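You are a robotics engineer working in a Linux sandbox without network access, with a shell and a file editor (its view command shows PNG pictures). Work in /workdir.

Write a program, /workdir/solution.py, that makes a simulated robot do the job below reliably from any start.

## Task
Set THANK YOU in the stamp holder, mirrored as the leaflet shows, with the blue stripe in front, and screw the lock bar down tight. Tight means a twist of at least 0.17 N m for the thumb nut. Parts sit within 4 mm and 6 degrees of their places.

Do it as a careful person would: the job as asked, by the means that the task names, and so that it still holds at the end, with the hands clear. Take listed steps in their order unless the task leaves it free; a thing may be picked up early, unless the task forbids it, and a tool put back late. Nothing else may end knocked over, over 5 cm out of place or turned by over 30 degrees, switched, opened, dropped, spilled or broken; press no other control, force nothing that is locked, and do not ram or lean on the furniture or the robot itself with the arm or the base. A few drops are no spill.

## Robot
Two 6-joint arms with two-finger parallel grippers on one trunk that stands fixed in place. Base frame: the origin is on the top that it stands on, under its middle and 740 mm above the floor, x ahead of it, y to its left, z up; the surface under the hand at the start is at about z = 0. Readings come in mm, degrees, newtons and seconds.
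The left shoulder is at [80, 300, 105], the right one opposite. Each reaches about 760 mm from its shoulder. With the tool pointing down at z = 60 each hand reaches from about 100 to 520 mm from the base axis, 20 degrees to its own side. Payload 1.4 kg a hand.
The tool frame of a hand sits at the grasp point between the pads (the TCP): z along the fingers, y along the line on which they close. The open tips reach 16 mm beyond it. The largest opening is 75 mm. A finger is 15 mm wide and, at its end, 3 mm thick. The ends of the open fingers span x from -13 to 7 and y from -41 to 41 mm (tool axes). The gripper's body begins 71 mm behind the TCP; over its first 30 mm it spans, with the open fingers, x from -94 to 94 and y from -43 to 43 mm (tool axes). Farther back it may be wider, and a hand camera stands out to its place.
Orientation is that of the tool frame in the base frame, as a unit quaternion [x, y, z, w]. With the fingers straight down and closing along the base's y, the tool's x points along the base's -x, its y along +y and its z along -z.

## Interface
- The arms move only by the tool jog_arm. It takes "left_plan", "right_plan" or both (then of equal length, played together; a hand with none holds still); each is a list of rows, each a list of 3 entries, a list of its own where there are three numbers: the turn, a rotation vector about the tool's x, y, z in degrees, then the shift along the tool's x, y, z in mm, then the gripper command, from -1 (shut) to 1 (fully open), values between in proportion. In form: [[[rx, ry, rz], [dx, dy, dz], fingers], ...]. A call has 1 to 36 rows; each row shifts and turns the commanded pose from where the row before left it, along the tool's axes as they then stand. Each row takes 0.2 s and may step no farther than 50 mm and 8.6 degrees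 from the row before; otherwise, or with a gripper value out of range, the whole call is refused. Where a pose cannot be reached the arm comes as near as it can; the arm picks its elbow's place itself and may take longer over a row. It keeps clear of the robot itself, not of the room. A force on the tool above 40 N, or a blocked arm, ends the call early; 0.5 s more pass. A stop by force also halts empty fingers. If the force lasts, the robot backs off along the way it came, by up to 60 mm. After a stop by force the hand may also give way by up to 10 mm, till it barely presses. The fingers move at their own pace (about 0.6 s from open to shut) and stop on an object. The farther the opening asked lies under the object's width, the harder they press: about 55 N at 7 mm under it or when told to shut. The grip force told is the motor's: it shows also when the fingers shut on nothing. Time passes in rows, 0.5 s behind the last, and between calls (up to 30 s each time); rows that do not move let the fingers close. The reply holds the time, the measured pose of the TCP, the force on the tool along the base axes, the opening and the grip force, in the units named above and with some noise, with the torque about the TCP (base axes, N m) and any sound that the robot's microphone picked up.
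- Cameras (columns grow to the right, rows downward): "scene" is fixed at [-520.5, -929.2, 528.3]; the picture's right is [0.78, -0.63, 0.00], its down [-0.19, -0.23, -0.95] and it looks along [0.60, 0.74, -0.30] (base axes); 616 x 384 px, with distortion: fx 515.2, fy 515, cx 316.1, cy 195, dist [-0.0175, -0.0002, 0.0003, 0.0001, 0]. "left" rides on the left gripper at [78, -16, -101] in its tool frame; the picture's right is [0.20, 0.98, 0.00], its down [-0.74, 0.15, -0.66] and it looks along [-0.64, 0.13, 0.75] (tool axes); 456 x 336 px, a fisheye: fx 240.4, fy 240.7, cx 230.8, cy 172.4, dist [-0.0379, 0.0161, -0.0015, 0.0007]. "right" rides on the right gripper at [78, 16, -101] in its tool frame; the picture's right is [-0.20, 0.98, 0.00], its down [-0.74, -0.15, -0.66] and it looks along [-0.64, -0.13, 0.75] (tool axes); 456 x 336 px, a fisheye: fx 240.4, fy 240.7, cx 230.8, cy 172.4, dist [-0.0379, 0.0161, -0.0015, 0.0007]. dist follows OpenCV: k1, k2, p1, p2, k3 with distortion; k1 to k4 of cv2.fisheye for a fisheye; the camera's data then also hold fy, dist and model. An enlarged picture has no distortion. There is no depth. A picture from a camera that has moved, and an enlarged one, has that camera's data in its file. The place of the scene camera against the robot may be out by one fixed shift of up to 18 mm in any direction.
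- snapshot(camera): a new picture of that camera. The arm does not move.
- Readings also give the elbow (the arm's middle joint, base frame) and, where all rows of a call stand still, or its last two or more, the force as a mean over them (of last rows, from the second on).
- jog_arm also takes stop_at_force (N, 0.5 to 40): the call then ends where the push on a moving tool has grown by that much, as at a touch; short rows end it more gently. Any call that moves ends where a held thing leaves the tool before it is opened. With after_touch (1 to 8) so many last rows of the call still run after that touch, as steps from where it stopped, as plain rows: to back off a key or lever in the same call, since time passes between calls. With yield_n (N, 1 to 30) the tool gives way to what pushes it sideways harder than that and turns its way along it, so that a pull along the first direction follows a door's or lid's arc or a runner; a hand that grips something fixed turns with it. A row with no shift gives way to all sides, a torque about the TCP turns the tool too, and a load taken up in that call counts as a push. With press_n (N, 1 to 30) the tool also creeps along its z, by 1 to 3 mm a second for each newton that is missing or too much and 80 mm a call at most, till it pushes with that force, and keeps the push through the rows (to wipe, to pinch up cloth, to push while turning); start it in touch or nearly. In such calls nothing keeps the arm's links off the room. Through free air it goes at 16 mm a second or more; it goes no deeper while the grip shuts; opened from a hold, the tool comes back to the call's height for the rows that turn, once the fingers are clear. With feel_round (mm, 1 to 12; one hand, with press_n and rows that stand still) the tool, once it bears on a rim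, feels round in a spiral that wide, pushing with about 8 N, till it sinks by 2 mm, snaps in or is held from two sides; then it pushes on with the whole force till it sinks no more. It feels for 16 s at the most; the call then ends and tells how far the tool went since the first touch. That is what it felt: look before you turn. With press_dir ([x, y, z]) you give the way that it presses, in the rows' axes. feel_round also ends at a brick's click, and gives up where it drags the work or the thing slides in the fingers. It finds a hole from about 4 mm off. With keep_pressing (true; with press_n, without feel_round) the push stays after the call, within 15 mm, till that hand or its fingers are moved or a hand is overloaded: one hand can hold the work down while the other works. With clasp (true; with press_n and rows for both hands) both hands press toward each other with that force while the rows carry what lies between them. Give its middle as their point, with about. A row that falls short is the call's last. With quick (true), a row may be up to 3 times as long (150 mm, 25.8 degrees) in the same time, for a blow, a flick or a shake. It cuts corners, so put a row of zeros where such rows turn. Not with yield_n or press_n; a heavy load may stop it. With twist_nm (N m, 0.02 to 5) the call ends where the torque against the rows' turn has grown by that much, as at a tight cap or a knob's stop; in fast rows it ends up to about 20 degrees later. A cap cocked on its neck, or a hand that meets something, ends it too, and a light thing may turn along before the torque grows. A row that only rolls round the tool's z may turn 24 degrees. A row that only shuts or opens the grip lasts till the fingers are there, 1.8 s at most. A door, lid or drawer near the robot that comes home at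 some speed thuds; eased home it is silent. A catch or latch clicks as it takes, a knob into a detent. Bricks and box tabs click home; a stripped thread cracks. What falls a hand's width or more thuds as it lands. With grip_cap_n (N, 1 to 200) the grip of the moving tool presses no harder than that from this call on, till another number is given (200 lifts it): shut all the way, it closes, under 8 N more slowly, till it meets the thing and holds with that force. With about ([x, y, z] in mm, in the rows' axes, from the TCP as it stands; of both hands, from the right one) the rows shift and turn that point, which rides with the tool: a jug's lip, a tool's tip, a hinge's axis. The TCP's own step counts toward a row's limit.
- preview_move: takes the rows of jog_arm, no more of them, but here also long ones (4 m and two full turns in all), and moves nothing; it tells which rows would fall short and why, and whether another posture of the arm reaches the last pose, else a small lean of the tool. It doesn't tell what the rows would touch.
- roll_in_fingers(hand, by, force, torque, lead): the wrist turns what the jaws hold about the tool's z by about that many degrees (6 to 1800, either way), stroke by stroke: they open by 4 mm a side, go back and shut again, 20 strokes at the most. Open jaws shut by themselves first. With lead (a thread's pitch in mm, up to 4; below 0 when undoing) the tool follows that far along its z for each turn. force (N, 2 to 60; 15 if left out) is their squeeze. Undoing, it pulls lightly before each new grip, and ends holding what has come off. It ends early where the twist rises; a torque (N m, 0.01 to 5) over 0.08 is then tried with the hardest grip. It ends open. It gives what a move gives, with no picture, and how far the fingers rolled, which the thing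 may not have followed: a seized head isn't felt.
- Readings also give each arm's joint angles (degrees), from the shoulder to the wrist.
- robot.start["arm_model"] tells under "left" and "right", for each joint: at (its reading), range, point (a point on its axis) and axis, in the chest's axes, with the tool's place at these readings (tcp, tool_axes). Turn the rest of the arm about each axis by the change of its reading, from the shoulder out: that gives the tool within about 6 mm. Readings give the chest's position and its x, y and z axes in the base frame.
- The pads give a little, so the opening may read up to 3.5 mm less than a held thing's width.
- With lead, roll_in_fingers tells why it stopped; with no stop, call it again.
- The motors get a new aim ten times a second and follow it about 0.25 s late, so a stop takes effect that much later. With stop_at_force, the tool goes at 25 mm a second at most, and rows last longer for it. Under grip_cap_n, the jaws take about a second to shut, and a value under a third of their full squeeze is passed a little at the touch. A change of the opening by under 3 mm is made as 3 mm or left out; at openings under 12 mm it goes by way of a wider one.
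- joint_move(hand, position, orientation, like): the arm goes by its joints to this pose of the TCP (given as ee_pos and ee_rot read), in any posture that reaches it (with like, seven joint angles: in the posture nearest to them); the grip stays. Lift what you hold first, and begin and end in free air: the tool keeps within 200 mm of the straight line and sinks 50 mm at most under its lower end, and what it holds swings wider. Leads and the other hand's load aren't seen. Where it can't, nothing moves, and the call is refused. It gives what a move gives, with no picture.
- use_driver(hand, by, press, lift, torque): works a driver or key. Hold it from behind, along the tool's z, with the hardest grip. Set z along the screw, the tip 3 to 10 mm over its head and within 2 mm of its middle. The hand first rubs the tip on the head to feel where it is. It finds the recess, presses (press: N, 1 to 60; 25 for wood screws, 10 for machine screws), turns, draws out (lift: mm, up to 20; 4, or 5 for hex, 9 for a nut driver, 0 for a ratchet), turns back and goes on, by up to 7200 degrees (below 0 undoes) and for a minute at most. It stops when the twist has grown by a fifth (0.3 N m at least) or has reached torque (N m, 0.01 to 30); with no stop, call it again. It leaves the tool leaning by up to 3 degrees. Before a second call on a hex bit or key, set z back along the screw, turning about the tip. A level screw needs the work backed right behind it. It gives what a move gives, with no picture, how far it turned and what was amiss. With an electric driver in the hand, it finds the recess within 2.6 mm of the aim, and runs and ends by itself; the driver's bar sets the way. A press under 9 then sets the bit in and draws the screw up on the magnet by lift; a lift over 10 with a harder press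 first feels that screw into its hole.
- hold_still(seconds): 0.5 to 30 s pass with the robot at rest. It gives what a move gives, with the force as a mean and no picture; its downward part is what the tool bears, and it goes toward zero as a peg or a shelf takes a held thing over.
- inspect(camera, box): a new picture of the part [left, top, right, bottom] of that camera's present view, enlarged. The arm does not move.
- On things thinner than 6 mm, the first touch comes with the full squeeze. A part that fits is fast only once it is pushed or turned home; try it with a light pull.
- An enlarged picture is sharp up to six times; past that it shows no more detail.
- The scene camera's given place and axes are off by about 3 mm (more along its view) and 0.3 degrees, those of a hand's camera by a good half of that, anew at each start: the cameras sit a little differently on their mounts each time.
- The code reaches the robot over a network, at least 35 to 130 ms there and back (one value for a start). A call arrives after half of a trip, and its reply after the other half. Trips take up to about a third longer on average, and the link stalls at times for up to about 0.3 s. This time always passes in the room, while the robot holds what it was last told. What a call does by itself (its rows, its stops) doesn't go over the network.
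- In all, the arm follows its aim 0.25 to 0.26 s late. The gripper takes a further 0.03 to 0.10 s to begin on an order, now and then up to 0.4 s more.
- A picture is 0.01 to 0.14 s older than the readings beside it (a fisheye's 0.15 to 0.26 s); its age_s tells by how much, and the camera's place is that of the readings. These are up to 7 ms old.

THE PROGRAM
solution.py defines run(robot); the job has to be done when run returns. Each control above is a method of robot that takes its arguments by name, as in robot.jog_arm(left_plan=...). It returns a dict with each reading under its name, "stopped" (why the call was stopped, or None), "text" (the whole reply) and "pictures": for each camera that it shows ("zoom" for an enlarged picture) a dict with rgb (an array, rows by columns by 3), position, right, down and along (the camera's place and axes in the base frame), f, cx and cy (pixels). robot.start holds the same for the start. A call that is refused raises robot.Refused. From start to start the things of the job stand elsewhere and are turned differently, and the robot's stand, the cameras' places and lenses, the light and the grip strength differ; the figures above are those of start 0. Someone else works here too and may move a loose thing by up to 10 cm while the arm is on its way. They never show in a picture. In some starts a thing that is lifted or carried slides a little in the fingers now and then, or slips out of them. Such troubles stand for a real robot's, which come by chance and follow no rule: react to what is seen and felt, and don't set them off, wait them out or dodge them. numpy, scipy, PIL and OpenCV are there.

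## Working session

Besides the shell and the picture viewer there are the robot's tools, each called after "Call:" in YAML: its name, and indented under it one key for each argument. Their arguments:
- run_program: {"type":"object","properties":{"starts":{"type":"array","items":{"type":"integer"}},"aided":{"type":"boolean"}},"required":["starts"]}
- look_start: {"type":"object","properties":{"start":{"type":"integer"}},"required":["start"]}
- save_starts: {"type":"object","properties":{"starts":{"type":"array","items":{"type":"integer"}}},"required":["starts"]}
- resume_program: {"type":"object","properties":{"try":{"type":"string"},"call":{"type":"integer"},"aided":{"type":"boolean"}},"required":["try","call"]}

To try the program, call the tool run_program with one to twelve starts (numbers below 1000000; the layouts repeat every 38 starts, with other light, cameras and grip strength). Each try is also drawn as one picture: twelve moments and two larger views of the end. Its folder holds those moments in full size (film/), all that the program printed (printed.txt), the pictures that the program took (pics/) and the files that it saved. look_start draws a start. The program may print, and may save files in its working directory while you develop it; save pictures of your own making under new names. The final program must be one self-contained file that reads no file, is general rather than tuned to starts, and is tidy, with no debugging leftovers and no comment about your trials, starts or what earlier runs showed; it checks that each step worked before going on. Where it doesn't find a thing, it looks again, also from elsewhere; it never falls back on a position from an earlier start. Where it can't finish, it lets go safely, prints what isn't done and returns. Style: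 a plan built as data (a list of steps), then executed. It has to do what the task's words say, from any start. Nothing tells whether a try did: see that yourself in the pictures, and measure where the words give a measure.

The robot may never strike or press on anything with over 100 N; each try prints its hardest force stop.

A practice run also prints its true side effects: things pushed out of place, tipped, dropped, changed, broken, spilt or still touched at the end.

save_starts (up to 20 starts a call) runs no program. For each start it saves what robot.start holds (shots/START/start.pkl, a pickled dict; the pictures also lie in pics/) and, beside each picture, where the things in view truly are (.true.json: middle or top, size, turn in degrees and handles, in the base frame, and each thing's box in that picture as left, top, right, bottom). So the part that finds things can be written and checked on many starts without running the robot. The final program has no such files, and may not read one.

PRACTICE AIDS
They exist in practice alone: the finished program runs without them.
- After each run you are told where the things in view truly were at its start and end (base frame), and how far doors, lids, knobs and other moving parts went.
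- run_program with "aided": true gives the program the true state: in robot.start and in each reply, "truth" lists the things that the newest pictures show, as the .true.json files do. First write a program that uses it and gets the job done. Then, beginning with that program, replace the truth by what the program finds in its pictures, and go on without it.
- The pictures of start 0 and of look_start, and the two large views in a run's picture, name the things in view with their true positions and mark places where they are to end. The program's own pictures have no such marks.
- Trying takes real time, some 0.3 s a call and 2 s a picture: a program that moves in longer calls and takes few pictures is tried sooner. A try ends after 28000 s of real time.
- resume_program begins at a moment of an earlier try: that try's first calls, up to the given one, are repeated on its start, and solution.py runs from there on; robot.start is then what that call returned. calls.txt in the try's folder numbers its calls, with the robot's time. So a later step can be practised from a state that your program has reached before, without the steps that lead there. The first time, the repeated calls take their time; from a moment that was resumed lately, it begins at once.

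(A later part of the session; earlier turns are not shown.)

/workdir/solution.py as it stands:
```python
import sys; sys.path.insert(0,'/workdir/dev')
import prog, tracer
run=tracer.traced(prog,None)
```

```bash
cd /workdir && cat dev/parts/70_table.py dev/parts/75_plan.py
```

```text
# ------------------------------------------------------ what is on the table

CLEAR = 62.0    # above all the parts of the stamp
TALLEST = 160   # of the things on the table, but for the leaflets
LEAFLET_SLOPE = 1.75


class Chart:
    """How high things stand, carved out of the space through which bare table was seen."""
    origin, step, levels = np.array([-150, -900]), 10, np.arange(0, 300, 20)

    def __init__(self, views, low_things):
        x, y, z = np.meshgrid(np.arange(-150, 800, self.step), np.arange(-900, 900, self.step), self.levels, indexing="ij")
        points = np.stack([x, y, z], -1).astype(np.float32)
        free = np.zeros(x.shape, bool)
        for view in views:
            to_camera = inv(view.camera())
            bare = bare_table(view).astype(np.uint8)
            low = bare.copy()
            for shape, place in low_things:
                view.fill(low, bounds(shape, to_camera @ place, 12))
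            local = apply(to_camera, points)
            pixels = view.pixels(local)
            seen = view.shows(pixels) & (local[..., 2] > 40)
            column, row = pixels[seen].round().astype(int).T
            free[seen] |= (bare[row, column] > 0) | (low[row, column] > 0) & (z[seen] > 50)
        for shape, place in low_things:
            local = apply(inv(place), points)[..., :2]
            free |= (abs(local) < np.abs([shape.low, shape.high]).max(0)[:2] + 20).all(3) & (z > 30)
        heights, x, y = np.cumprod(~free, 2).sum(2) * 20.0, x[..., 0], y[..., 0]
        # The robot is no part of the chart, and a leaflet, wider than all else, leans back from its foot.
        heights[(x < 145) & (abs(y) < 480)] = 0
        leaflet = ndimage.binary_erosion((heights > 0) & (x > 340), np.ones((5, 35)), border_value=1)
        leaflet = ndimage.binary_dilation(leaflet, np.ones((5, 43)), mask=heights > 0)
        behind = np.cumsum(np.cumsum(leaflet, 0) > 0, 0) * self.step
        near = ndimage.binary_dilation(behind > 0, np.ones((9, 1)))
        self.heights = np.maximum(behind * LEAFLET_SLOPE, np.minimum(heights, np.where(near, 40, TALLEST)))
        self.widened = {margin: ndimage.grey_dilation(self.heights, footprint=cv2.getStructuringElement(
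            cv2.MORPH_ELLIPSE, (2 * margin // self.step + 1,) * 2)) for margin in (0, 10, 30)}

    def height(self, points, margin):
        index = np.clip(((points[..., :2] - self.origin) / self.step).round().astype(int), 0, np.array(self.heights.shape) - 1)
        return self.widened[margin][index[..., 0], index[..., 1]]

    def hides(self, eye, point):
        """Whether something tall stands between the eye and a point of the table."""
        ray = np.linspace(np.r_[point, 15], eye, 40)
        return (self.height(ray, 0) > np.maximum(ray[:, 2], CLEAR)).sum() > 1

    def crowding(self, points):
        """How much of a body reaches into, or close to, what stands higher than the parts of the stamp."""
        z = np.maximum(points[:, 2], CLEAR)
        return sum(weight * (self.height(points, margin) > z).sum() for margin, weight in ((0, 1), (10, .6), (30, .15)))


@dataclass(eq=False)
class Thing:
    shape: object
    place: np.ndarray       # of a fitted thing: in the holder's axes
    weight: float = 0.0     # how much it has been seen


class Table:
    """What is known of the things: those that lie loose, and those fitted in the holder."""

    def __init__(self, calibration):
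        self.calibration, self.loose, self.fitted, self.chart = calibration, [], [], None

    def note(self, shape, place, weight):
        """Take in that a thing was seen lying there."""
        if self.on_holder(place):
            return None
        same = [thing for thing in self.loose if thing.shape is shape and apart(thing.place, place) < 22]
        self.loose = [thing for thing in self.loose if thing not in same]
        self.loose.append(Thing(shape, place, weight + sum(thing.weight for thing in same)))
        return self.loose[-1]

    def forget(self, place, but=None):
        self.loose = [thing for thing in self.loose if thing is but or apart(thing.place, place) > 14]

    def on_holder(self, place):
        x, y, _ = apply(inv(self.calibration.holder), place[:3, 3])
        return HOLDER.low[0] < x < HOLDER.high[0] and HOLDER.low[1] < y < HOLDER.high[1]

    def candidates(self, shape):
        """The loose things that may be of this shape, the likeliest first."""
        kinds = [shape] + FALLEN[shape]
        return sorted((thing for thing in self.loose if thing.shape in kinds),
                      key=lambda thing: (thing.shape is not shape, -thing.weight))

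    def fitted_at(self, shape, x):
        return next((thing for thing in self.fitted if thing.shape is shape and abs(thing.place[0, 3] - x) < 35), None)

    def fitted_boxes(self, but=None):
        """All but those at and beside this place in the holder."""
        return [box(thing.shape.low, thing.shape.high, self.calibration.holder @ thing.place, .3)
                for thing in self.fitted if but is None or apart(thing.place, but) > 27]

    def holder_boxes(self):
        return [(self.calibration.holder @ place, low, high) for place, low, high in HOLDER.parts]

    def loose_boxes(self, but=None):
        """All but the thing at this place."""
        return [box(thing.shape.low, thing.shape.high, thing.place) for thing in self.loose
                if but is None or apart(thing.place, but) > 14]

    def obstacles(self, but=None):
        """The loose things, the holder with all that goes into it, and the plates that the arms stand on."""
        holder = self.calibration.holder
        stands = [stand_of(side, self.calibration.error(side)) @ shift(*arm_foot(side)) for side in SIDES.values()]
        return (self.loose_boxes(but) + [box((-40, -116, -9), (40, 116, 52), stand) for stand in stands]
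                + [box(HOLDER.low, HOLDER.high, holder), box((-57, -40, 0), (57, 40, 45), holder),
                   box((-85, -13, 0), (85, 13, 45), holder)])


def clearance(points, boxes):
    """Least distance of any point from the boxes and the table; below zero if one is inside."""
    least, middle = 2 * points[:, 2].min() - 2, points.mean(0)
    for place, low, high in boxes:
        if norm(place[:2, 3] - middle[:2]) < 170 + max(high):
            local = apply(inv(place), points)
            beyond = np.maximum(low - local, local - high)
            least = min(least, (norm(np.maximum(beyond, 0), 1) + np.minimum(beyond.max(1), 0)).min())
    return least
# ---------------------------------------------------------- choosing moves

LEANS = (10, 0, 20, 30, -10, -20)
TIP = 16                        # from the TCP to the fingertips
PAD = shift(1.7, 0, -10)        # from the middle of the pads to the TCP
APPROACH = shift(z=25)          # the fingers come straight down from this far above a grip
BODY = np.array([(x, y, z) for x in np.linspace(-94, 94, 9) for z in (-71, -110, -150)
                 for y in np.linspace(-47, 47, 7 if (abs(x), z) == (94, -71) else 4)])


def hand_points(opening):
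    """Points on the fingers and the body of a hand, in the tool's axes."""
    heights = [16, 9, 2, -10, -30, -50]
    sections = [np.interp(heights, [row[0] for row in FINGER[::-1]], [row[k] for row in FINGER[::-1]]) for k in (1, 2, 3)]
    return np.vstack([BODY, [[x, side * (opening / 2 + y), z] for z, back, front, thick in zip(heights, *sections)
                             for x in np.linspace(back, front, 4) for y in (0, thick) for side in (-1, 1)]])


def body_points(shape):
    counts = np.ceil((np.array(shape.high) - shape.low) / 12).astype(int) + 1
    return np.array(list(itertools.product(*map(np.linspace, shape.low, shape.high, counts))))


def copies(shape, place):
    """The places that look the same as this one."""
    return [place @ flat(0, 0, turn) for turn in range(0, 360, 360 // shape.turns)]


@dataclass(eq=False)
class Grasp:
    arm: Arm
    reach: np.ndarray       # the pose of the open hand, in the thing's axes
    pose: np.ndarray        # and of the shut one, to which the thing aligns itself
    width: float
    effort: float


@dataclass
class Move:
    """Take a thing from source and bring it to target; last tells whether that is its goal."""
    effort: float
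    grasp: Grasp
    source: np.ndarray
    target: np.ndarray
    last: bool = False


class Planner:
    """Chooses the arm and the grip for a thing, and a place to set it down where one grip will not do."""
    DETOUR = 6.0

    def __init__(self, table, arms):
        self.table, self.arms, self.failures = table, arms, []

    def avoid(self, arm, tool, penalty):
        """From now on, poses like this one count as more awkward."""
        self.failures.append((arm, tool, penalty))

    def grasps(self, shape, turns, leans, sways=(0,), offsets=(0,), away=0):
        """Grips on a thing on the table; away is the side of its x on which it will have no neighbour."""
        grasps = []
        for arm, turn, lean, sway, offset in itertools.product(self.arms, turns, leans, sways, offsets):
            overhang = max(.2 * (lean - 10) * away * np.cos(np.radians(turn)), 0)
            height = shape.grip_height + .09 * abs(lean) + .08 * abs(sway)
            pads = flat(away * min(2 + overhang, 5), 0, turn) @ tool_down(offset, 0, height, 0, lean)
            effort = (.025 * abs(lean - shape.lean) + .1 * max(abs(lean) - 25, 0) + .3 * (turn % 180 > 0) + .6 * overhang
                      + .006 * sway ** 2 + .3 * abs(offset))
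            grasps.append(Grasp(arm, pads @ pose(rot_x(sway)) @ PAD, pads @ PAD, 2 * shape.high[1 if turn % 180 == 0 else 0], effort))
        return grasps

    def effort(self, arm, tool, lift, opening, boxes):
        """How awkward it is to have the tool at this pose, coming from where lift would shift it."""
        joints = [arm.joints_for(tool), arm.joints_for(lift @ tool)]
        room = min(map(joint_room, joints))
        if room < 3:
            return np.inf
        gap = min(gap_to_robot(arm.side, q) for q in joints + [2 * joints[1] - joints[0]])
        points = arm.body_at(joints[0], hand_points(opening))
        if gap < -3 or (clear := clearance(points, boxes)) < -1.5 or (crowding := self.table.chart.crowding(points)) > 14:
            return np.inf
        penalties = [penalty if np.trace(tool[:3, :3].T @ bad[:3, :3]) > 2.975 else penalty / 8
                     for other, bad, penalty in self.failures if other is arm and apart(tool, bad) < 40]
        return (.1 * max(10 - room, 0) + .08 * max(55 - joints[0][2], 0) + .015 * max(35 - gap, 0) ** 2 + sum(penalties)
                + .3 * max(5 - clear, 0) ** 2 + crowding)

    def options(self, grasps, places, boxes, taking=False, lift=APPROACH):
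        """For each grasp that can be had: the effort at the easiest of these places, and that place."""
        best = {grasp: min(((self.effort(grasp.arm, place @ (grasp.reach if taking else grasp.pose), lift, grasp.width + 9, boxes),
                             place) for place in places), key=lambda option: option[0]) for grasp in grasps}
        return {grasp: option for grasp, option in best.items() if option[0] < np.inf}

    @staticmethod
    def join(sources, targets, last=False):
        moves = [Move(grasp.effort + sources[grasp][0] + targets[grasp][0], grasp, sources[grasp][1], targets[grasp][1], last)
                 for grasp in sources if grasp in targets]
        return min(moves, key=lambda move: move.effort, default=None)

    @staticmethod
    def easiest(options, count=3):
        """The few easiest grasps of each arm."""
        ranked = sorted(options, key=lambda grasp: options[grasp][0] + grasp.effort)
        return [grasp for side in SIDES.values() for grasp in [g for g in ranked if g.arm.side == side][:count]]

    def is_free(self, shape, place, boxes):
        points = apply(place, body_points(shape))
        return self.table.chart.height(points, 10).max() < 30 and clearance(points + (0, 0, 10), boxes) > 10

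    def free_spots(self, shape, near, boxes, count=8):
        """Bare places to set a thing down, each at every turn, beginning with those near a point."""
        grid = np.array(list(itertools.product(np.arange(160, 480, 25), np.arange(-650, 651, 25))), float)
        ease = np.min([abs(norm(grid - arm_foot(side)[:2], 1) - 340) for side in SIDES.values()], 0)
        taken = []
        for point in grid[np.argsort(norm(grid - near, 1) + 1.5 * ease)]:
            if len(taken) < count and self.table.chart.height(point, 10) < 30 and all(norm(point - other) > 55 for other in taken):
                places = [flat(*point, yaw) for yaw in range(0, 360 // shape.turns, 30)]
                places = [place for place in places if self.is_free(shape, place, boxes)]
                if places:
                    taken.append(point)
                    yield places

    def removals(self, thing, near, boxes):
        """For one free spot after another: the moves that bring a thing there."""
        shape = thing.shape
        grasps = self.grasps(shape, shape.grips, LEANS + (40, -30), shape.sways, (0, -4, 4))
        sources = self.options(grasps, copies(shape, thing.place), self.table.obstacles(thing.place), True)
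        for places in self.free_spots(shape, near, boxes, 12):
            moves = [self.join(sources, self.options(self.easiest(sources), copies(shape, place), boxes)) for place in places]
            yield [move for move in moves if move]

    def next_move(self, thing, targets):
        """The move that takes a thing to one of the targets, or the first of two."""
        if not targets:
            raise Trouble("its goal is out of reach")
        shape, boxes = thing.shape, self.table.obstacles(thing.place)
        best = self.join(self.options(targets, copies(shape, thing.place), boxes, True), targets, True)
        least, floor = best.effort if best else np.inf, min(effort + grasp.effort for grasp, (effort, _) in targets.items())
        spots = self.removals(thing, next(iter(targets.values()))[1][:2, 3], boxes)
        while least > floor + self.DETOUR and (moves := next(spots, None)) is not None:
            for first in moves:
                second = self.join(self.options(self.easiest(targets), copies(shape, first.target), boxes, True), targets)
                if second and first.effort + second.effort + self.DETOUR / 2 < least:
                    best, least = first, first.effort + second.effort + self.DETOUR / 2
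        if best is None:
            raise Trouble("it is out of reach")
        return best

    def fitting(self, thing, goals, lift, away):
        """The next move toward one of these places in the holder."""
        grasps = self.grasps(thing.shape, (0, 180), LEANS, away=away)
        return self.next_move(thing, self.options(grasps, goals, self.table.loose_boxes(thing.place), lift=lift))

    def righting(self, thing):
        """The next move toward tipping a fallen thing over."""
        shape, boxes = thing.shape, self.table.obstacles(thing.place)
        goals = [place @ shape.tipped for places in self.free_spots(shape, thing.place[:2, 3], boxes) for place in places]
        grasps = self.grasps(shape, (0,), np.negative(shape.tipping_leans)) + self.grasps(shape, (180,), shape.tipping_leans)
        return self.next_move(thing, self.options(grasps, goals, boxes) if goals else {})

    def aside(self, thing, room):
        """The move that takes a thing out of a box."""
        spots = self.removals(thing, thing.place[:2, 3], self.table.obstacles(thing.place) + [room])
        moves = list(itertools.chain(*itertools.islice(spots, 3)))
        if not moves:
            raise Trouble(f"{thing.shape.name} is out of reach")
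        return min(moves, key=lambda move: move.effort)

    def spot_for(self, load):
        """A place on the table for what a hand holds."""
        arm, boxes, best = load.arm, self.table.obstacles(), (np.inf, None)
        for places in self.free_spots(load.shape, arm.tool[:2, 3], boxes):
            for place in itertools.chain(*(copies(load.shape, place) for place in places)):
                effort = self.effort(arm, place @ inv(load.held), APPROACH, arm.width + 10, boxes)
                best = min(best, (effort, place), key=lambda option: option[0])
            if best[0] < 1:
                break
        if best[1] is None:
            raise Trouble("no room to set it down")
        return best[1]
```

```bash
cd /workdir && cat dev/parts/80_look.py; sed -n 305,322p dev/parts/85_job.py
```

```text
# ----------------------------------------------------------------- looking

def in_camera(view, boxes):
    to_camera = inv(view.camera())
    return [(to_camera @ place, low, high) for place, low, high in boxes]


def square(centre, half):
    return corners((*(centre - half), 0), (*(centre + half), Block.relief))


class Load:
    """A thing in the fingers; its pose is kept against the hand's camera."""

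    def __init__(self, arm, shape, held):
        self.arm, self.shape, self.taken, self.width = arm, shape, held, arm.width
        self.local = inv(arm.camera_on_tool) @ held
        self.cov = np.diag(np.array([.35, .7, .5, .8, 1.2, .9]) ** 2)

    @property
    def held(self):
        return self.arm.camera_on_tool @ self.local

    @property
    def place(self):
        return self.arm.tool @ self.held

    def is_there(self):
        return self.arm.width > self.width - 6

    def look(self):
        """Measure how it sits in the fingers; tells whether it could be made out."""
        arm, shape = self.arm, self.shape
        if not self.is_there():
            raise Trouble("it slipped out")
        view = arm.zoom(bounds(shape, self.place, 10))
        view.hand = view.hand_mask(0, -3)
        fingers = [box((-20, side * (arm.width / 2 - .4), -30), (8, side * (arm.width / 2 + 9), 16.5), view.tool)
                   for side in (-1, 1)]
        across = abs(self.held[1, :3])
        spread = np.r_[1.5 + 2.5 * across, 3 - across]
        sight = fit_shape(view, shape, self.local, 1.5, .4 * spread, fingers)
        for reach in (4, 10):
            shifted = fit_shape(view, shape, self.local, reach, spread * reach / 4, fingers, starts=reach)
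            sight = shifted if shifted.score > sight.score + .05 else sight
            if sight.score > .42:
                break
        if sight.score < .3:
            return False
        change = to_vector(inv(self.local) @ sight.pose)
        if change @ np.linalg.solve(self.cov + sight.cov, change) > 20:
            self.cov += np.diag(np.r_[.3 + 6 * across, 4 - 3.7 * across] ** 2)
        gain = self.cov @ np.linalg.inv(self.cov + sight.cov)
        self.local = self.local @ from_vector(gain @ change)
        self.cov += np.diag(np.r_[.05 + .15 * across, .1 - .05 * across] ** 2) - gain @ self.cov
        return True


class Eyes:
    """Looks through the hands' cameras, and keeps the table and the calibration up to date."""

    def __init__(self, table):
        self.table, self.calibration, self.has_holder = table, table.calibration, False

    def find_holder(self, arm, view, centre, half):
        """Look for the holder by its stripe."""
        guesses = holder_guesses(view, centre, half)
        for pair in zip(guesses[::2], guesses[1::2]):
            close = arm.zoom(np.vstack([bounds(HOLDER, guess, 10) for guess in pair]))
            if close is None:
                continue
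            to_camera = inv(close.camera())
            sights = [fit_shape(close, HOLDER, to_camera @ guess, 12, (4, 4, 4, 10, 10, 20),
                                [box(t.shape.low, t.shape.high, to_camera @ guess @ t.place) for t in self.table.fitted], 3)
                      for guess in pair]
            sight = max(sights, key=lambda s: s.score)
            if sight.score < .42 or sight.shown < .3:
                continue
            if self.has_holder and self.calibration.observe(close, sight, 6, ITSELF) is not None:
                return True
            before = self.calibration.mean.copy(), self.calibration.cov.copy()
            self.calibration.reset_holder(close.camera() @ sight.pose)
            if self.calibration.observe(close, sight, 6, ITSELF) is not None:
                self.has_holder = True
                return True
            self.calibration.mean, self.calibration.cov = before
        return False

    def see_holder(self, arm, covers=(), reach=5):
        """Measure the hand's place against the holder; tells whether that could be made out."""
        holder = self.calibration.holder
        view = arm.zoom(bounds(HOLDER, holder, 12))
        if view is not None:
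            covers = in_camera(view, list(covers) + self.table.fitted_boxes() + self.table.loose_boxes())
            sight = fit_shape(view, HOLDER, inv(view.camera()) @ holder, reach, (1, 1, 1, 6, 6, 6), covers, starts=2)
            sight.cov /= max(sight.shown, .1) ** 2
            if sight.score > .3 and self.calibration.observe(view, sight, 5, ITSELF) is not None:
                return True
            self.calibration.loosen_holder(2, 1)
            if sight.score > .5 and sight.shown > .6:
                self.calibration.loosen_arm(arm.side)
            if sight.score > .42 and self.calibration.observe(view, sight, 6, ITSELF) is not None:
                return True
        return self.find_holder(arm, arm.snapshot(), holder[:2, 3], 220)

    def see_part(self, arm, shape, part, covers=()):
        """Measure the hand's place against a stud or a nut with this pose in the holder; tells whether it is there."""
        place = self.calibration.holder @ part
        view = arm.zoom(bounds(shape, place, 9))
        if view is None:
            return False
        sight = fit_shape(view, shape, inv(view.camera()) @ place, 4, (.3, .3, .3, 2, 2, 2), in_camera(view, covers), starts=3)
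        if sight.score < .55 or sight.shown < .8:
            return False
        self.calibration.loosen_holder(.7, 0)
        return self.calibration.observe(view, sight, 5, part) is not None

    def see_blocks(self, arm, blocks):
        """Measure how far along its row each of these fitted blocks stands; gives those seen to sit properly."""
        holder, seated = self.calibration.holder, []
        view = arm.zoom(np.vstack([bounds(block.shape, holder @ block.place, 14) for block in blocks]))
        for block in blocks if view else ():
            hiding = self.table.holder_boxes() + self.table.fitted_boxes(block.place)
            for x in block.place[0, 3] + np.array([0, 6, -6, 12, -12]):
                guess = shift(np.clip(x, 10 - POCKET_END, POCKET_END - 10), block.place[1, 3], FLOOR)
                beside = [box(block.shape.low, block.shape.high, holder @ guess @ shift(20.5 * side), .3)
                          for side in {np.sign(other.place[0, 3] - block.place[0, 3]) for other in self.table.fitted
                                       if other is not block and apart(other.place, block.place) < 27}]
                sight = fit_shape(view, block.shape, inv(view.camera()) @ holder @ guess, 4, (2, 2, 3, 3, 2, 3),
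                                  in_camera(view, hiding + beside), 3)
                off = to_vector(inv(holder @ guess) @ standing(view.camera(), block.shape, sight, FLOOR))
                likeness, shape, turn = read_glyph(view, sight.pose)
                if likeness > .7 and shape is block.shape and turn % (360 / shape.turns) == 0 \
                        and abs(off[4]) < 2.4 and abs(off[2]) < 5:
                    block.place = guess @ shift(off[3])
                    seated.append(block)
                    break
        return seated

    def see_bars(self, arm, view, centre, half):
        """View and sight of the bar, wherever a dark strip turns out to be it."""
        for guess in bar_guesses(view, centre, half):
            close = arm.zoom(bounds(BAR, guess, 20))
            if close is not None:
                sight, shape = max(((fit_shape(close, shape, inv(close.camera()) @ guess, 10, (2, 2, 4, 6, 6, 6), starts=2), shape)
                                    for shape in [BAR] + FALLEN[BAR] * bool(self.table.chart)), key=lambda fit: fit[0].score)
                if sight.score > .42 and sight.shown > .5:
                    yield close, shape, sight

    def known_in(self, view, loose=True):
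        """Shape and pose, in a camera's axes, of the known things."""
        to_camera = inv(view.camera())
        return ([(thing.shape, to_camera @ self.calibration.holder @ thing.place) for thing in self.table.fitted]
                + [(thing.shape, to_camera @ thing.place) for thing in self.table.loose if loose])

    def see_small_things(self, arm, centre, half):
        """View, shape and sight of the blocks and nuts in a square of the table, as far as they show well."""
        view = arm.zoom(square(centre, half))
        if view is None:
            return []
        if arm.load:
            view.fill(view.hand, bounds(arm.load.shape, arm.load.local, 3))
        found, chart, camera = blocks_in(view, centre, half + 20), self.table.chart, view.camera()
        for finder in (any_nuts_in, fallen_blocks_in) if chart else ():
            found += finder(view, centre, half + 20, [(shape, sight.pose) for shape, sight in found] + self.known_in(view, False))
        if not chart:
            found += nuts_in(view, centre, half + 20)
        return [(view, shape, sight) for shape, sight in found
                if view.f > sight.pose[2, 3] and camera[2, 3] > .53 * norm(sight.pose[:3, 3])
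                and not (chart and chart.hides(camera[:3, 3], (camera @ sight.pose)[:2, 3]))]

    def measure(self, arm, shape, place, reach=5):
        """The exact place of a thing that lies about there, or None."""
        view = arm.zoom(bounds(shape, place, 2 * reach))
        if view is None:
            return None
        covers = in_camera(view, self.table.loose_boxes(place) + self.table.holder_boxes())
        sight = fit_shape(view, shape, inv(view.camera()) @ place, reach, (2, 2, 4, 5, 5, 5), covers, starts=3)
        return self.calibration.observe(view, sight, 7) if sight.score > .4 else None

    def take_in(self, found):
        """Note what a close look has shown, in place of what was thought to lie there; gives those things."""
        things = []
        for view, shape, sight in found:
            if not self.table.on_holder(standing(view.camera(), shape, sight)) and self.calibration.observe(view, sight, 7) is not None:
                things.append(self.table.note(shape, standing(view.camera(), shape, sight), 2 + sight.score))
                self.table.forget(things[-1].place, but=things[-1])
        return things

    def look_over(self, arm, centre, half):
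        return self.take_in(self.see_small_things(arm, centre, half))

    def look_round(self, arm, point, for_bar):
        """Look closely at whatever shows near a point that no known thing accounts for."""
        view = arm.snapshot()
        if for_bar:
            return self.take_in(list(self.see_bars(arm, view, point, 260)))
        spots = [spot for spot in spots_in(view, 300, self.known_in(view))
                 if not self.table.chart.hides(view.camera()[:3, 3], spot) and not self.table.on_holder(shift(*spot))]
        for spot in sorted(spots, key=lambda spot: norm(spot - point))[:5]:
            self.look_over(arm, spot, 45)

    def scan(self, arm, seen):
        """Search all that a raised camera shows; adds the camera, shape and sight of what it finds to seen."""
        view = arm.snapshot()
        below = view.camera()[:2, 3]
        self.find_holder(arm, view, below, 400)
        known = [standing(camera(), shape, sight)[:2, 3] for camera, shape, sight in seen]
        spots = [spot for spot in spots_in(view, 360) if sum(norm(spot - place) < 25 for place in known) < 2]
        found = list(self.see_bars(arm, view, below, 420))
        for _ in range(5):
            if spots:
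                group = np.array([spot for spot in spots if abs(spot - spots[0]).max() < 120])
                centre = (group.min(0) + group.max(0)) / 2
                found += self.see_small_things(arm, centre, 125)
                spots = [spot for spot in spots[1:] if abs(spot - centre).max() > 100]
        for close, shape, sight in found:
            if not self.table.on_holder(standing(close.camera(), shape, sight)) and \
                    self.calibration.observe(close, sight, 7) is not None:
                seen.append((close.camera, shape, sight))
        return view

        for _ in range(5):
            missing = wrap(FRONT_YAW - yaw_of(self.holder))
            if abs(missing) < self.leeway:
                return
            if not self.make_room():
                raise Trouble("there is no room to turn it")
            arm, start, end = self.best_stroke(round_rib, [(abs(missing) - abs(wrap(missing - turn)), start, start + turn)
                                                           for start in (0, 180) for turn in range(-220, 221, 10)])
            arm.opening = 2 * POCKET_INNER + 20
            self.travel(arm, arm.joints_near(round_rib(start, CLEAR - FLOOR)))
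            self.check_holder(arm)
            arm.ease(round_rib(start, 16), round_rib(start, 15), round_rib(start), step=4)
            if abs(arm.miss(round_rib(start))[3:]).max() > 4:
                raise Trouble("the fingers did not get round its rib")
            arm.grip(0, grip_cap_n=200)
            if not -4 < arm.width - 2 * POCKET_INNER < 1.5:
                raise Trouble("the grip missed its rib")
```

```bash
cd /workdir && cat dev/parts/60_arm.py; cat dev/x_fall2.py dev/tracer.py
```

```text
# --------------------------------------------------------------------- arm

DRAG = np.array([.65, .9, .85, .85, .65, .9])          # a moving joint trails its aim by this much
BREAKAWAY = np.array([1.1, 1.9, -1.3, 1.2, -1.3, 1.1])  # a short push of this size just frees it
ALL_JOINTS, WRIST_JOINTS = np.ones(6), np.array([0, 0, 0, 1, 1, 1])
SAG = np.array([0, .2, .2, 0, 0, 0])                   # a joint at rest lies this much past its aim
WIND_UP = np.array([.13, .07, .03, .08, .18, .15])     # the motor's turn against its link, per degree of lead
BACKLASH, TAUT = 0.13, 0.45                            # of the first joint, and the lead that takes it up
ROW_SHIFT, ROW_TURN, CALL_ROWS = 48.0, 8.3, 36
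FULL_OPENING = 75.0


class Interrupted(Trouble):
    """The robot ended a move early."""


class Blocked(Trouble):
    """The arm cannot get there."""


def row_share(a, b):
    """The step between two poses, as a share of the longest row."""
    step = to_vector(inv(a) @ b)
    return max(norm(step[:3]) / ROW_TURN, norm(step[3:]) / ROW_SHIFT)


class Arm:
    """One arm: where it truly is, moves that allow for its friction, and its camera."""

    def __init__(self, robot, name, calibration):
        self.robot, self.name, self.side, self.calibration = robot, name, SIDES[name], calibration
        self.lens = robot.start["pictures"][name]
        self.q = np.delete(robot.start["arm_model"][name]["at"], 2)
        self.mount = inv(forward(self.side, self.q)) @ camera_pose(self.lens)
        self.aim, self.phase = None, 1
        self.opening, self.load = FULL_OPENING, None
        self.read(robot.start)

    # Where it is

    def read(self, reply):
        q = np.delete(reply[self.name + "_joint angles"], 2)
        position, slope = jacobian(lambda v: forward(self.side, v)[:3, 3], q)
        self.note(q + slope.T @ np.linalg.solve(slope @ slope.T + np.eye(3), reply[self.name + "_ee_pos"] - position))
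        self.width = reply[self.name + "_gripper_width"]
        self.reply = reply

    def note(self, motors):
        """The links' angles follow from the motors' and from how hard these push."""
        self.lead = np.zeros(6) if self.aim is None else inverse(self.side, self.aim) + SAG - motors
        q = motors - WIND_UP * np.clip(self.lead, -4, 4)
        q[0] -= BACKLASH * np.tanh(self.lead[0] / .08)
        self.calibration.moved(self.side, np.where(abs(q - self.q) > .05, q - self.q, 0))
        self.q = q

    def tool_at(self, q):
        return true_tool(self.side, q, self.calibration.error(self.side))

    @property
    def tool(self):
        return self.tool_at(self.q)

    def body_at(self, q, points):
        """Where these points of the hand are at these readings, and those of the wrist."""
        tool = self.tool_at(q)
        wrist = pose(rot_z(-self.side * q[0]) @ rot_y(q[1] + q[2] + q[3]), apply(tool, -TOOL))
        return np.vstack([apply(tool, points), apply(wrist, WRIST_POINTS)])

    def joints_for(self, tool):
        """The readings at which the tool truly has this pose, or None."""
        error = self.calibration.error(self.side)
        q = inverse(self.side, inv(stand_of(self.side, error)) @ tool)
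        return None if q is None else q - joint_error(q, error)

    def room(self, tool):
        return joint_room(self.joints_for(tool))

    def joints_near(self, tool):
        """Readings for this place of the tool, with the fingers tipped outward as far as the wrist needs."""
        radial = tool[:2, 3] - arm_foot(self.side)[:2]
        swing = rot_z(np.degrees(np.arctan2(radial[1], radial[0])))
        for lean in range(0, 60, 2):
            q = self.joints_for(pose(swing @ rot_y(-lean) @ swing.T @ tool[:3, :3], tool[:3, 3]))
            if q is not None and joint_room(np.r_[q[:5], 0]) > 1.5:
                return np.clip(q, JOINT_LOW + 1, JOINT_HIGH - 1)
        raise Blocked("out of reach")

    def raised(self, tool, height, ahead=-np.inf):
        """Readings for the tool at least this high and this far ahead."""
        return self.joints_near(shift(max(ahead - tool[0, 3], 0), 0, max(height - tool[2, 3], 0)) @ tool)

    # Commands

    def find_aim(self):
        """Make the commanded pose known by commanding the present one."""
        self.aim = forward(self.side, np.clip(self.q - SAG, JOINT_LOW + .5, JOINT_HIGH - .5))
        self.read(self.robot.joint_move(hand=self.name, position=self.aim[:3, 3].tolist(),
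                                        orientation=Rotation.from_matrix(self.aim[:3, :3]).as_quat().tolist()))

    def plan(self, rows):
        grip = float(np.clip(2 * self.opening / FULL_OPENING - 1, -1, 1))
        return {self.name + "_plan": [[list(map(float, row[:3])), list(map(float, row[3:])), grip] for row in rows]}

    def jog(self, rows, **options):
        self.read(self.robot.jog_arm(**self.plan(rows), **options))
        mishap = re.search(r"out of reach|\w+ leant on something", self.reply["text"])
        if self.reply["stopped"] or mishap:
            self.aim = None
            raise Interrupted(self.reply["stopped"] or mishap[0])

    def passable(self, path):
        """Ask the robot through how many of these joint angles the arm could go before it meets the rest of it."""
        poses = [forward(self.side, np.clip(q, JOINT_LOW + .2, JOINT_HIGH - .2)) for q in path]
        rows = [to_vector(inv(a) @ b) for a, b in zip([self.aim] + poses, poses)]
        meeting = re.search(r"row (\d+): the arm would meet", self.robot.preview_move(**self.plan(rows))["text"])
        return int(meeting[1]) - 1 if meeting else len(path)

    def send(self, aims, **options):
        """Command these joint angles, one row each."""
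        if self.aim is None:
            self.find_aim()
        rows = []
        for q in aims:
            start, end = self.aim, forward(self.side, np.clip(q, JOINT_LOW + .2, JOINT_HIGH - .2))
            count = int(row_share(start, end)) + 1
            for k in range(count):
                rows.append(np.round(to_vector(inv(self.aim) @ blend(start, end, (k + 1) / count)), 1))
                self.aim = self.aim @ from_vector(rows[-1])
        for k in range(0, len(rows), CALL_ROWS):
            self.jog(rows[k:k + CALL_ROWS], **options)

    def follow(self, path, speed=0.8):
        """Pass through these joint angles, leading each joint by its drag."""
        points = [self.q]
        for q in path:
            start = points[-1]
            length = sum(row_share(forward(self.side, start + (q - start) * k / 4),
                                   forward(self.side, start + (q - start) * (k + 1) / 4)) for k in range(4))
            points += list(np.linspace(start, q, int(length / speed) + 2)[1:])
        aims, way = self.leading(points)
        self.send(aims + [aims[-1]] * 2 + [self.resting(points[-1], way[0])])
        self.tauten()

    def drag(self, path):
        """Pass through these joint angles, one row each, and keep on pulling."""
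        aims, _ = self.leading([self.q] + path)
        self.send(aims + [aims[-1]] * 3)

    @staticmethod
    def leading(points):
        aims, way = [], np.zeros(6)
        for before, q in zip(points, points[1:]):
            way = np.where(abs(q - before) > .03, np.sign(q - before), way)
            aims.append(q - SAG + way * DRAG)
        return aims, way

    def resting(self, q, way=0):
        """The aim that leaves the joints at rest there, with the first one's backlash taken up."""
        return q - SAG + np.eye(6)[0] * np.copysign(TAUT, way or self.lead[0])

    def tauten(self):
        if abs(self.lead[0]) < .12:
            self.send([self.resting(self.q)])

    def line_to(self, start, end):
        """Joint angles along a straight line of the tool, or None where it leaves the arm's reach."""
        count = int(2 * row_share(start, end)) + 1
        path = [self.joints_for(blend(start, end, (k + 1) / count)) for k in range(count)]
        return None if min(map(joint_room, path)) < 0 else path

    def slide(self, *poses, speed=0.8):
        lines = [self.line_to(a, b) for a, b in zip((self.tool,) + poses, poses)]
        if None in lines:
            raise Trouble("out of reach")
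        self.follow(sum(lines, []), speed)

    def jiggle(self, path, joints=ALL_JOINTS, first=1.25, fading=7):
        """Pass through these joint angles with short pushes to and fro, which undo the friction and die away."""
        sizes = [1.05] * (len(path) - 1) + list(np.linspace(first, .7, fading))
        aims = []
        for k, size in enumerate(sizes):
            q = path[min(k, len(path) - 1)] - SAG
            self.phase = -self.phase
            aims += [q + self.phase * size * joints * BREAKAWAY, q]
        self.send(aims + [self.resting(path[-1], 1)])
        self.tauten()

    def can_jiggle(self, tool):
        """Whether the rest of the robot leaves room for that at this pose of the tool."""
        return self.passable([self.joints_near(tool) + size * BREAKAWAY for size in (1.4, -1.4)]) == 2

    def ease(self, *poses, step=2.5, **options):
        """Move the tool slowly and exactly along straight lines; it gives way to what it meets."""
        path = []
        for start, end in zip((self.tool,) + poses, poses):
            count = int(norm(end[:3, 3] - start[:3, 3]) / step) + 1
            path += [self.joints_for(blend(start, end, (k + 1) / count)) for k in range(count)]
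        if min(map(joint_room, path)) < 0:
            raise Trouble("out of reach")
        self.jiggle(path, **options)

    def miss(self, target, held=np.eye(4), q=None):
        """Turn and shift from a target to what rides on the tool, in the target's axes."""
        return to_vector(inv(target) @ self.tool_at(self.q if q is None else q) @ held)

    def settle(self, target, held, tolerance, rounds=6):
        """Bring what rides on the tool to a target; by the wrist alone where that will do, as it is finer."""
        for _ in range(rounds):
            miss, slope = jacobian(lambda q: self.miss(target, held, q) / tolerance, self.q)
            if abs(miss).max() < 1:
                return True
            change = -np.linalg.pinv(slope * WRIST_JOINTS) @ miss
            if abs(miss + slope @ change).max() < .8 and joint_room(self.q + change) > 1:
                self.jiggle([self.q + change], WRIST_JOINTS)
            else:
                self.ease(target @ inv(held), step=6)
        return abs(self.miss(target, held) / tolerance).max() < 1

    def grip(self, opening, **options):
        self.opening = opening
        self.jog([np.zeros(6)] * 2, **options)

    # Its camera

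    def view_of(self, picture):
        self.note(inverse(self.side, camera_pose(picture) @ inv(self.mount)))
        side, q, mount = self.side, self.q, self.mount

        def camera(state=None):
            error = (self.calibration.mean if state is None else state)[Calibration.part(side)]
            return true_tool(side, q, error) @ mount @ from_vector(error[MOUNT])

        return View(picture, camera, inv(self.camera_on_tool), self.width)

    @property
    def camera_on_tool(self):
        return self.mount @ from_vector(self.calibration.error(self.side)[MOUNT])

    def snapshot(self):
        return self.view_of(self.robot.snapshot(camera=self.name)["pictures"][self.name])

    def zoom_box(self, points, tool=None):
        """The part of the camera's picture that shows these points, or None."""
        local = apply(inv((self.tool if tool is None else tool) @ self.camera_on_tool), points)
        pixels = project(self.lens, local)
        size = np.array(self.lens["rgb"].shape[1::-1])
        low, high = np.clip(pixels.min(0), 0, size), np.clip(pixels.max(0), 0, size)
        if (high - low).min() < 10 or local[:, 2].max() < 0:
            return None
        return [int(v) for v in np.r_[low, high]]

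    def zoom(self, points):
        box = self.zoom_box(points)
        if box is None:
            return None
        return self.view_of(self.robot.inspect(camera=self.name, box=box)["pictures"]["zoom"])
"""dev: lets the bar and each nut fall after the first lift(s), to practise finding and righting them"""
import numpy as np,contextlib,os,re
import prog as P
def script(R):
    job=P.Job(R); left={'bar':1,'nut':2}; rng=np.random.default_rng(int(re.search(r'start(\d+)',os.getcwd())[1]))
    rise=P.Job.rise
    def show(name):
        print('TRUTH',[(t['name'],np.round(t['centre']),round(t.get('yaw',0)),round(t.get('tilt',0))) for t in R.truth if name in t['name'] and 'centre' in t])
    def rise2(j,arm):
        rise(j,arm)
        if j.load and left.get(j.load.shape.name,0)>0:
            name=j.load.shape.name; left[name]-=1; R.J['last']=name
            t=arm.tool
            vs=[(50,0,0),(-50,0,0)] if name=='bar' else [(0,65,0),(0,-60,0),(0,75,0),(55,0,0),(-55,0,0),(0,-75,0)]
            for k in rng.permutation(len(vs)):
                v=vs[k]; q=arm.joints_for(P.shift(z=rng.uniform(10,40))@t@P.from_vector(np.r_[v,0,0,0]))
                if P.joint_room(q)>2 and P.gap_to_robot(arm.side,q)>15 and P.apply(arm.tool_at(q),P.BODY)[:,2].min()>55: break
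            else: return
            with contextlib.suppress(P.Trouble): arm.follow([q])
            print('DROPPING',name,v,j.load.place[:3,3])
            arm.grip(60); arm.follow([arm.joints_near(P.shift(z=30)@t)]); arm.grip(0); show(name)
    P.Job.rise=rise2
    lo=P.Eyes.look_over
    def look_over(e,*a,**k):
        r=lo(e,*a,**k)
        if 'last' in R.J and (job.left_at is not None or any(isinstance(t.shape,P.Fallen) for t in r) or not r): show(R.J['last'])
        return r
    P.Eyes.look_over=look_over
    for step in P.PLAN[:4]+P.PLAN[15:19]+P.PLAN[-1:]:
        P.carry_out(job,*step)
    print('finished')
"""dev wrapper: runs prog.run with a trace in out.txt, a picture-free log.pkl"""
import sys,pickle,re,time,contextlib,traceback,functools,resource
import numpy as np, cv2
cv2.setNumThreads(1)
np.set_printoptions(precision=1,suppress=True,linewidth=200)
class Log:
    def __init__(s,robot):
        s.r=robot; s.start=robot.start; s.Refused=robot.Refused; s.log=[]; s.n=0; s.clock=0; s.pics=0; s.truth=[]; s.f=open('log.pkl','wb'); s.add('start',{},robot.start)
    def add(s,n,k,r):
        r=dict(r)
        if r.get('pictures'): r['pictures']={c:dict(p,rgb=cv2.imencode('.jpg',p['rgb'],[1,97,cv2.IMWRITE_JPEG_SAMPLING_FACTOR,cv2.IMWRITE_JPEG_SAMPLING_FACTOR_444])[1]) for c,p in r['pictures'].items()}
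        pickle.dump((n,k,r,s.state() if r.get('pictures') and s.n else None),s.f); s.f.flush()
    def state(s):
        j=s.J['j']; th=lambda ts:[(t.shape.name,t.place.copy()) for t in ts]
        return dict(mean=j.calibration.mean.copy(),cov=j.calibration.cov.astype(np.float32),fitted=th(j.table.fitted),loose=th(j.table.loose),
                    aim={a.name:a.aim for a in j.arms},load=j.load and (j.load.shape.name,j.load.local.copy()))
    def __getattr__(s,n):
        def f(**k):
            try: r=getattr(s.r,n)(**k)
            except s.Refused as e: print('   REFUSED',n,e); raise
            s.n+=1; s.add(n,k,r); s.clock=r.get('clock',s.clock)
            s.truth=r.get('truth') or s.truth
            if n in('snapshot','inspect'): s.pics+=1
            elif n!='preview_move':
                odd=[l for l in r['text'].split('\n') if l.strip() and not re.match(r'(stops so far|clock|left_|right_|chest|left joints allow|right joints allow)',l) and not re.match(r'(done|ran|moved)\b[^;:]*$',l)]
                if odd: print('   #%d %s:'%(s.n,n),' | '.join(odd)[:300])
            return r
        return f
def traced(P,script=None):
    def run(robot):
        out=sys.stdout
        with open('out.txt','w',buffering=1) as f, contextlib.redirect_stdout(f):
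            R=Log(robot); import hooks; hooks.install(P,R)
            try: (script or P.run)(R)
            except Exception: traceback.print_exc(file=f); print('CRASH',file=out)
            print('END clock %.0f calls %d pics %d cpu %.0f mem %d'%(R.clock,R.n,R.pics,time.process_time(),resource.getrusage(0).ru_maxrss//1000))
        print(open('out.txt').read().strip().split('\n')[-2][:100])
    return run
```

```bash
cd /workdir && cp solution.py dev/wrapper.py && cp dev/prog.py solution.py && cp dev/prog.py dev/versions/v041.py
```

```text
(no output)
```

Call:
run_program:
  starts: [24,25]

```text
start 24: the program ran to its end; ended at 2044 s after 1017 calls; force stops 0; side effects: none; picture: runs/041_start24/film.png
truly, at the start (base frame, mm): stamp holder middle [357.0, 35.0, 21.0], turned -87.0 degrees; letter t block middle [367.0, -113.0, 17.0], turned -164.0 degrees; letter h block middle [254.0, -150.0, 17.0], turned -74.0 degrees; letter a block middle [225.0, -315.0, 17.0], turned -55.0 degrees; letter n block middle [323.0, -167.0, 17.0], turned 51.0 degrees; letter k block middle [215.0, -105.0, 17.0], turned 89.0 degrees; letter y block middle [277.0, -95.0, 17.0], turned 24.0 degrees; letter o block middle [450.0, -122.0, 17.0], turned -172.0 degrees; letter u block middle [249.0, 43.0, 17.0], turned -35.0 degrees; heart block middle [180.0, 73.0, 17.0], turned -155.0 degrees; lock bar middle [452.0, 13.0, 6.0], turned -92.0 degrees; thumb nut middle [108.0, -112.0, 7.0], turned -179.0 degrees; thumb nut middle [513.0, -218.0, 7.0], turned 116.0 degrees; lantern post middle [435.0, -383.0, 80.0], turned 90.0 degrees; letter v block middle [325.0, 265.0, 17.0], turned -89.0 degrees; letter e block middle [325.0, -245.0,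 17.0], turned -87.0 degrees
truly, at the end (base frame, mm): stamp holder middle [356.0, 35.0, 21.0], turned -87.0 degrees; letter t block middle [384.0, -4.0, 29.0], turned -87.0 degrees; letter h block middle [383.0, 16.0, 29.0], turned -87.0 degrees; letter a block middle [382.0, 36.0, 29.0], turned -87.0 degrees; letter n block middle [381.0, 56.0, 29.0], turned 93.0 degrees; letter k block middle [380.0, 77.0, 29.0], turned -87.0 degrees; heart block middle [336.0, 75.0, 29.0], turned -87.0 degrees; letter y block middle [340.0, 14.0, 29.0], turned -87.0 degrees; letter o block middle [338.0, 34.0, 29.0], turned -87.0 degrees; letter u block middle [337.0, 54.0, 29.0], turned -86.0 degrees; heart block middle [341.0, -6.0, 29.0], turned -87.0 degrees; lock bar middle [360.0, 35.0, 24.0], turned -87.0 degrees; thumb nut middle [356.0, 105.0, 36.0], turned 81.0 degrees; thumb nut middle [364.0, -35.0, 36.0], turned -164.0 degrees; pink mailer lid middle [291.0, 690.0, 2.0], turned to -0.0 degrees (shut 90.0, open 0.0); doily panel middle [285.0, -525.0, 59.0], turned 0.0 degrees
truly, parts that move: pink mailer back wall turns from 90 (shut) to 0 (open) degrees: -0 at the start, -0 to -0 on the way, -0 at the end; pink mailer right back ear turns from 90 (shut) to 0 (open) degrees: 0 at the start, 0 to 0 on the way, 0 at the end; pink mailer lid turns from 90 (shut) to 0 (open) degrees: -0 at the start, -0 to -0 on the way, -0 at the end; pink mailer right lid wing turns from 90 (shut) to 0 (open) degrees: 0 at the start, 0 to 0 on the way, 0 at the end; pink mailer right outer wall turns from 90 (shut) to 0 (open) degrees: -0 at the start, -0 to -0 on the way, -0 at the end
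set Y: stopped in row 9 (left hand): the held thing left the tool; the commanded pose is now the measured one
THANK YOU is set and the lock bar is tight.

start 25: the program ran to its end; ended at 1759 s after 906 calls; force stops 0; side effects: none; picture: runs/041_start25/film.png
truly, at the start (base frame, mm): stamp holder middle [348.0, -4.0, 21.0], turned -95.0 degrees; letter t block middle [446.0, -131.0, 17.0], turned -116.0 degrees; letter h block middle [207.0, -94.0, 17.0], turned 122.0 degrees; letter a block middle [370.0, 162.0, 17.0], turned -77.0 degrees; letter n block middle [205.0, 306.0, 17.0], turned -22.0 degrees; letter k block middle [160.0, 61.0, 17.0], turned -170.0 degrees; heart block middle [325.0, 205.0, 17.0], turned 36.0 degrees; letter y block middle [404.0, -258.0, 17.0], turned 101.0 degrees; letter o block middle [265.0, 127.0, 17.0], turned 111.0 degrees; letter u block middle [239.0, 68.0, 17.0], turned 84.0 degrees; lock bar middle [443.0, 78.0, 6.0], turned -89.0 degrees; thumb nut middle [350.0, -184.0, 7.0], turned 33.0 degrees; thumb nut middle [235.0, 0.0, 7.0], turned -115.0 degrees; lantern post middle [435.0, -383.0, 80.0], turned 90.0 degrees; letter v block middle [325.0, 265.0, 17.0], turned -89.0 degrees; letter e block middle [325.0, -245.0, 17.0], turned -87.0 degrees
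truly, at the end (base frame, mm): stamp holder middle [347.0, -4.0, 21.0], turned -95.0 degrees; letter t block middle [369.0, -47.0, 29.0], turned -95.0 degrees; letter h block middle [370.0, -27.0, 29.0], turned 85.0 degrees; letter a block middle [372.0, -7.0, 29.0], turned -95.0 degrees; letter n block middle [374.0, 13.0, 29.0], turned -95.0 degrees; letter k block middle [376.0, 34.0, 29.0], turned -95.0 degrees; heart block middle [325.0, -43.0, 29.0], turned -95.0 degrees; letter y block middle [327.0, -23.0, 29.0], turned -95.0 degrees; letter o block middle [329.0, -3.0, 29.0], turned 85.0 degrees; letter u block middle [330.0, 17.0, 29.0], turned -95.0 degrees; heart block middle [332.0, 37.0, 29.0], turned -95.0 degrees; lock bar middle [350.0, -4.0, 24.0], turned -95.0 degrees; thumb nut middle [356.0, 65.0, 36.0], turned 134.0 degrees; thumb nut middle [345.0, -74.0, 36.0], turned 159.0 degrees; pink mailer middle [112.0, 690.0, 2.0], turned -90.0 degrees; pink mailer back wall middle [203.0, 690.0, 2.0], turned to -0.0 degrees (shut 90.0, open 0.0)
truly, parts that move: pink mailer back wall turns from 90 (shut) to 0 (open) degrees: -0 at the start, -0 to -0 on the way, -0 at the end; pink mailer right outer wall turns from 90 (shut) to 0 (open) degrees: -0 at the start, -0 to -0 on the way, -0 at the end; pink mailer right back ear turns from 90 (shut) to 0 (open) degrees: 0 at the start, 0 to 0 on the way, 0 at the end; pink mailer right wall top turns from 90 (shut) to 0 (open) degrees: 0 at the start, 0 to 0 on the way, 0 at the end; pink mailer right lid wing turns from 90 (shut) to 0 (open) degrees: 0 at the start, 0 to 0 on the way, 0 at the end; pink mailer right inner wall turns from 90 (shut) to 0 (open) degrees: 0 at the start, 0 to 0 on the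 way, 0 at the end
THANK YOU is set and the lock bar is tight.
```

```bash
cd /workdir && cat dev/chartv.py dev/charts.py dev/rt.sh dev/ends.py; ls runs | tail -30 | tr '\n' ' '; du -sh runs; df -h . | tail -1
```

```text
"""chart of a logged run, rebuilt from its survey snapshots: chartv.py RUN... -> /tmp/a.png"""
import sys; sys.path.insert(0,'/workdir/dev')
from exact import *
import prog as P
def surveyed(run):
    R=Fake(run,None); L=R.L; snaps=[i for i,l in enumerate(L) if l[0]=='snapshot'][:16]
    after=next(i for i in range(snaps[-1],len(L)) if L[i][0]=='inspect' and L[i][3] and L[i][3]['loose'])
    j,arm,v,R,_=at(run,after,P); views=[]; j.calibration.moved=lambda *a:None
    for i in snaps:
        cam=L[i][1]['camera']; a=j.arms[cam=='right']; a.aim=L[i][3]['aim'][cam]
        k=max(k for k in range(i) if cam+'_gripper_width' in L[k][2]); a.read(L[k][2]); views.append(a.view_of(R.reply(i)['pictures'][cam]))
    low=[(t.shape,t.place) for t in j.table.loose]+[(P.HOLDER,j.holder)]
    j.table.chart=P.Chart(views,low); j.log=L
    return j,views,low
def draw(j,ch=None,k=4):
    h=(ch or j.table.chart).heights
    im=cv2.applyColorMap(np.clip(h/300*255,0,255).astype(np.uint8),cv2.COLORMAP_JET)
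    im=cv2.resize(im,None,fx=k,fy=k,interpolation=cv2.INTER_NEAREST)
    px=lambda p:tuple((((p[:2]-P.Chart.origin)/10+.5)*k).astype(int)[::-1].tolist())
    for t in j.table.loose+[P.Thing(P.HOLDER,j.holder)]:
        cv2.polylines(im,[np.array([px(p) for p in P.bounds(t.shape,t.place)[[0,2,6,4]]])],True,(255,255,255),1)
    for x in range(0,700,100): cv2.line(im,px(np.array([x,-900])),px(np.array([x,900])),(0,0,0),1)
    return np.ascontiguousarray(im[::-1,::-1][int(12*k):-int(10*k)])
if __name__=='__main__':
    ims=[]
    for r in sys.argv[1:]:
        im=draw(surveyed(r)[0]); f=cv2.imread(sorted(glob.glob('/workdir/runs/%s/film/*'%r))[5]); f=cv2.resize(f,(int(f.shape[1]*im.shape[0]/f.shape[0]),im.shape[0]))
        cv2.putText(im,r,(5,20),0,.6,(255,255,255),2); ims.append(np.hstack([im,f]))
    cv2.imwrite('/tmp/a.png',np.vstack(ims))
import sys; sys.path.insert(0,'/workdir/dev')
from chartv import *
ims=[]
for r in [r.split('/')[-1] for a in sys.argv[1:] for r in sorted(glob.glob('/workdir/runs/%s'%(a if '_' in a else a+'_*')))]:
    im=draw(surveyed(r)[0],k=3); cv2.putText(im,r,(150,im.shape[0]-8),0,.6,(255,255,255),2); ims.append(im)
ims+=[ims[0]*0]*(-len(ims)%3)
cv2.imwrite('/tmp/a.png',np.vstack([np.hstack(ims[k:k+3]) for k in range(0,len(ims),3)]))
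python dev/routetest.py "$@" | awk '/each/{print;next} {split($0,a,"new\\["); split(a[2],b," "); v=b[1]+0; if (b[1]=="") v=b[2]+0; if (v>-1) print}'
"""first and last film frame of runs, side by side: ends.py PREFIX -> /tmp/a.png"""
import sys,glob,cv2,numpy as np
runs=[r for a in sys.argv[1:] for r in sorted(glob.glob('/workdir/runs/%s'%(a if '_' in a else a+'_*')))]
ims=[]
for r in runs:
    fs=sorted(glob.glob(r+'/film/*')); a,b=[cv2.resize(cv2.imread(f),(400,250),interpolation=cv2.INTER_AREA) for f in (fs[0],fs[-1])]
    cv2.putText(a,r.split('/')[-1],(4,16),0,.55,(0,0,255),2); ims.append(np.hstack([a,b]))
ims+=[ims[0]*0]*(len(ims)%2)
cv2.imwrite('/tmp/a.png',np.vstack([np.hstack(ims[k:k+2]) for k in range(0,len(ims),2)]))
038_start4 038_start6 038_start7 038_start9 039_start0 039_start1 039_start10 039_start11 039_start12 039_start14 039_start15 039_start16 039_start2 039_start5 039_start7 039_start8 040_start14 040_start20 040_start40 040_start41 040_start42 040_start45 040_start48 040_start51 040_start55 040_start57 040_start59 040_start60 041_start24 041_start25 12G	runs
/dev/vda        252G   14G   68G  17% /
```

```bash
cd /workdir && timeout 500 python dev/charts.py 040 && echo ok
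```

```text
ok
```

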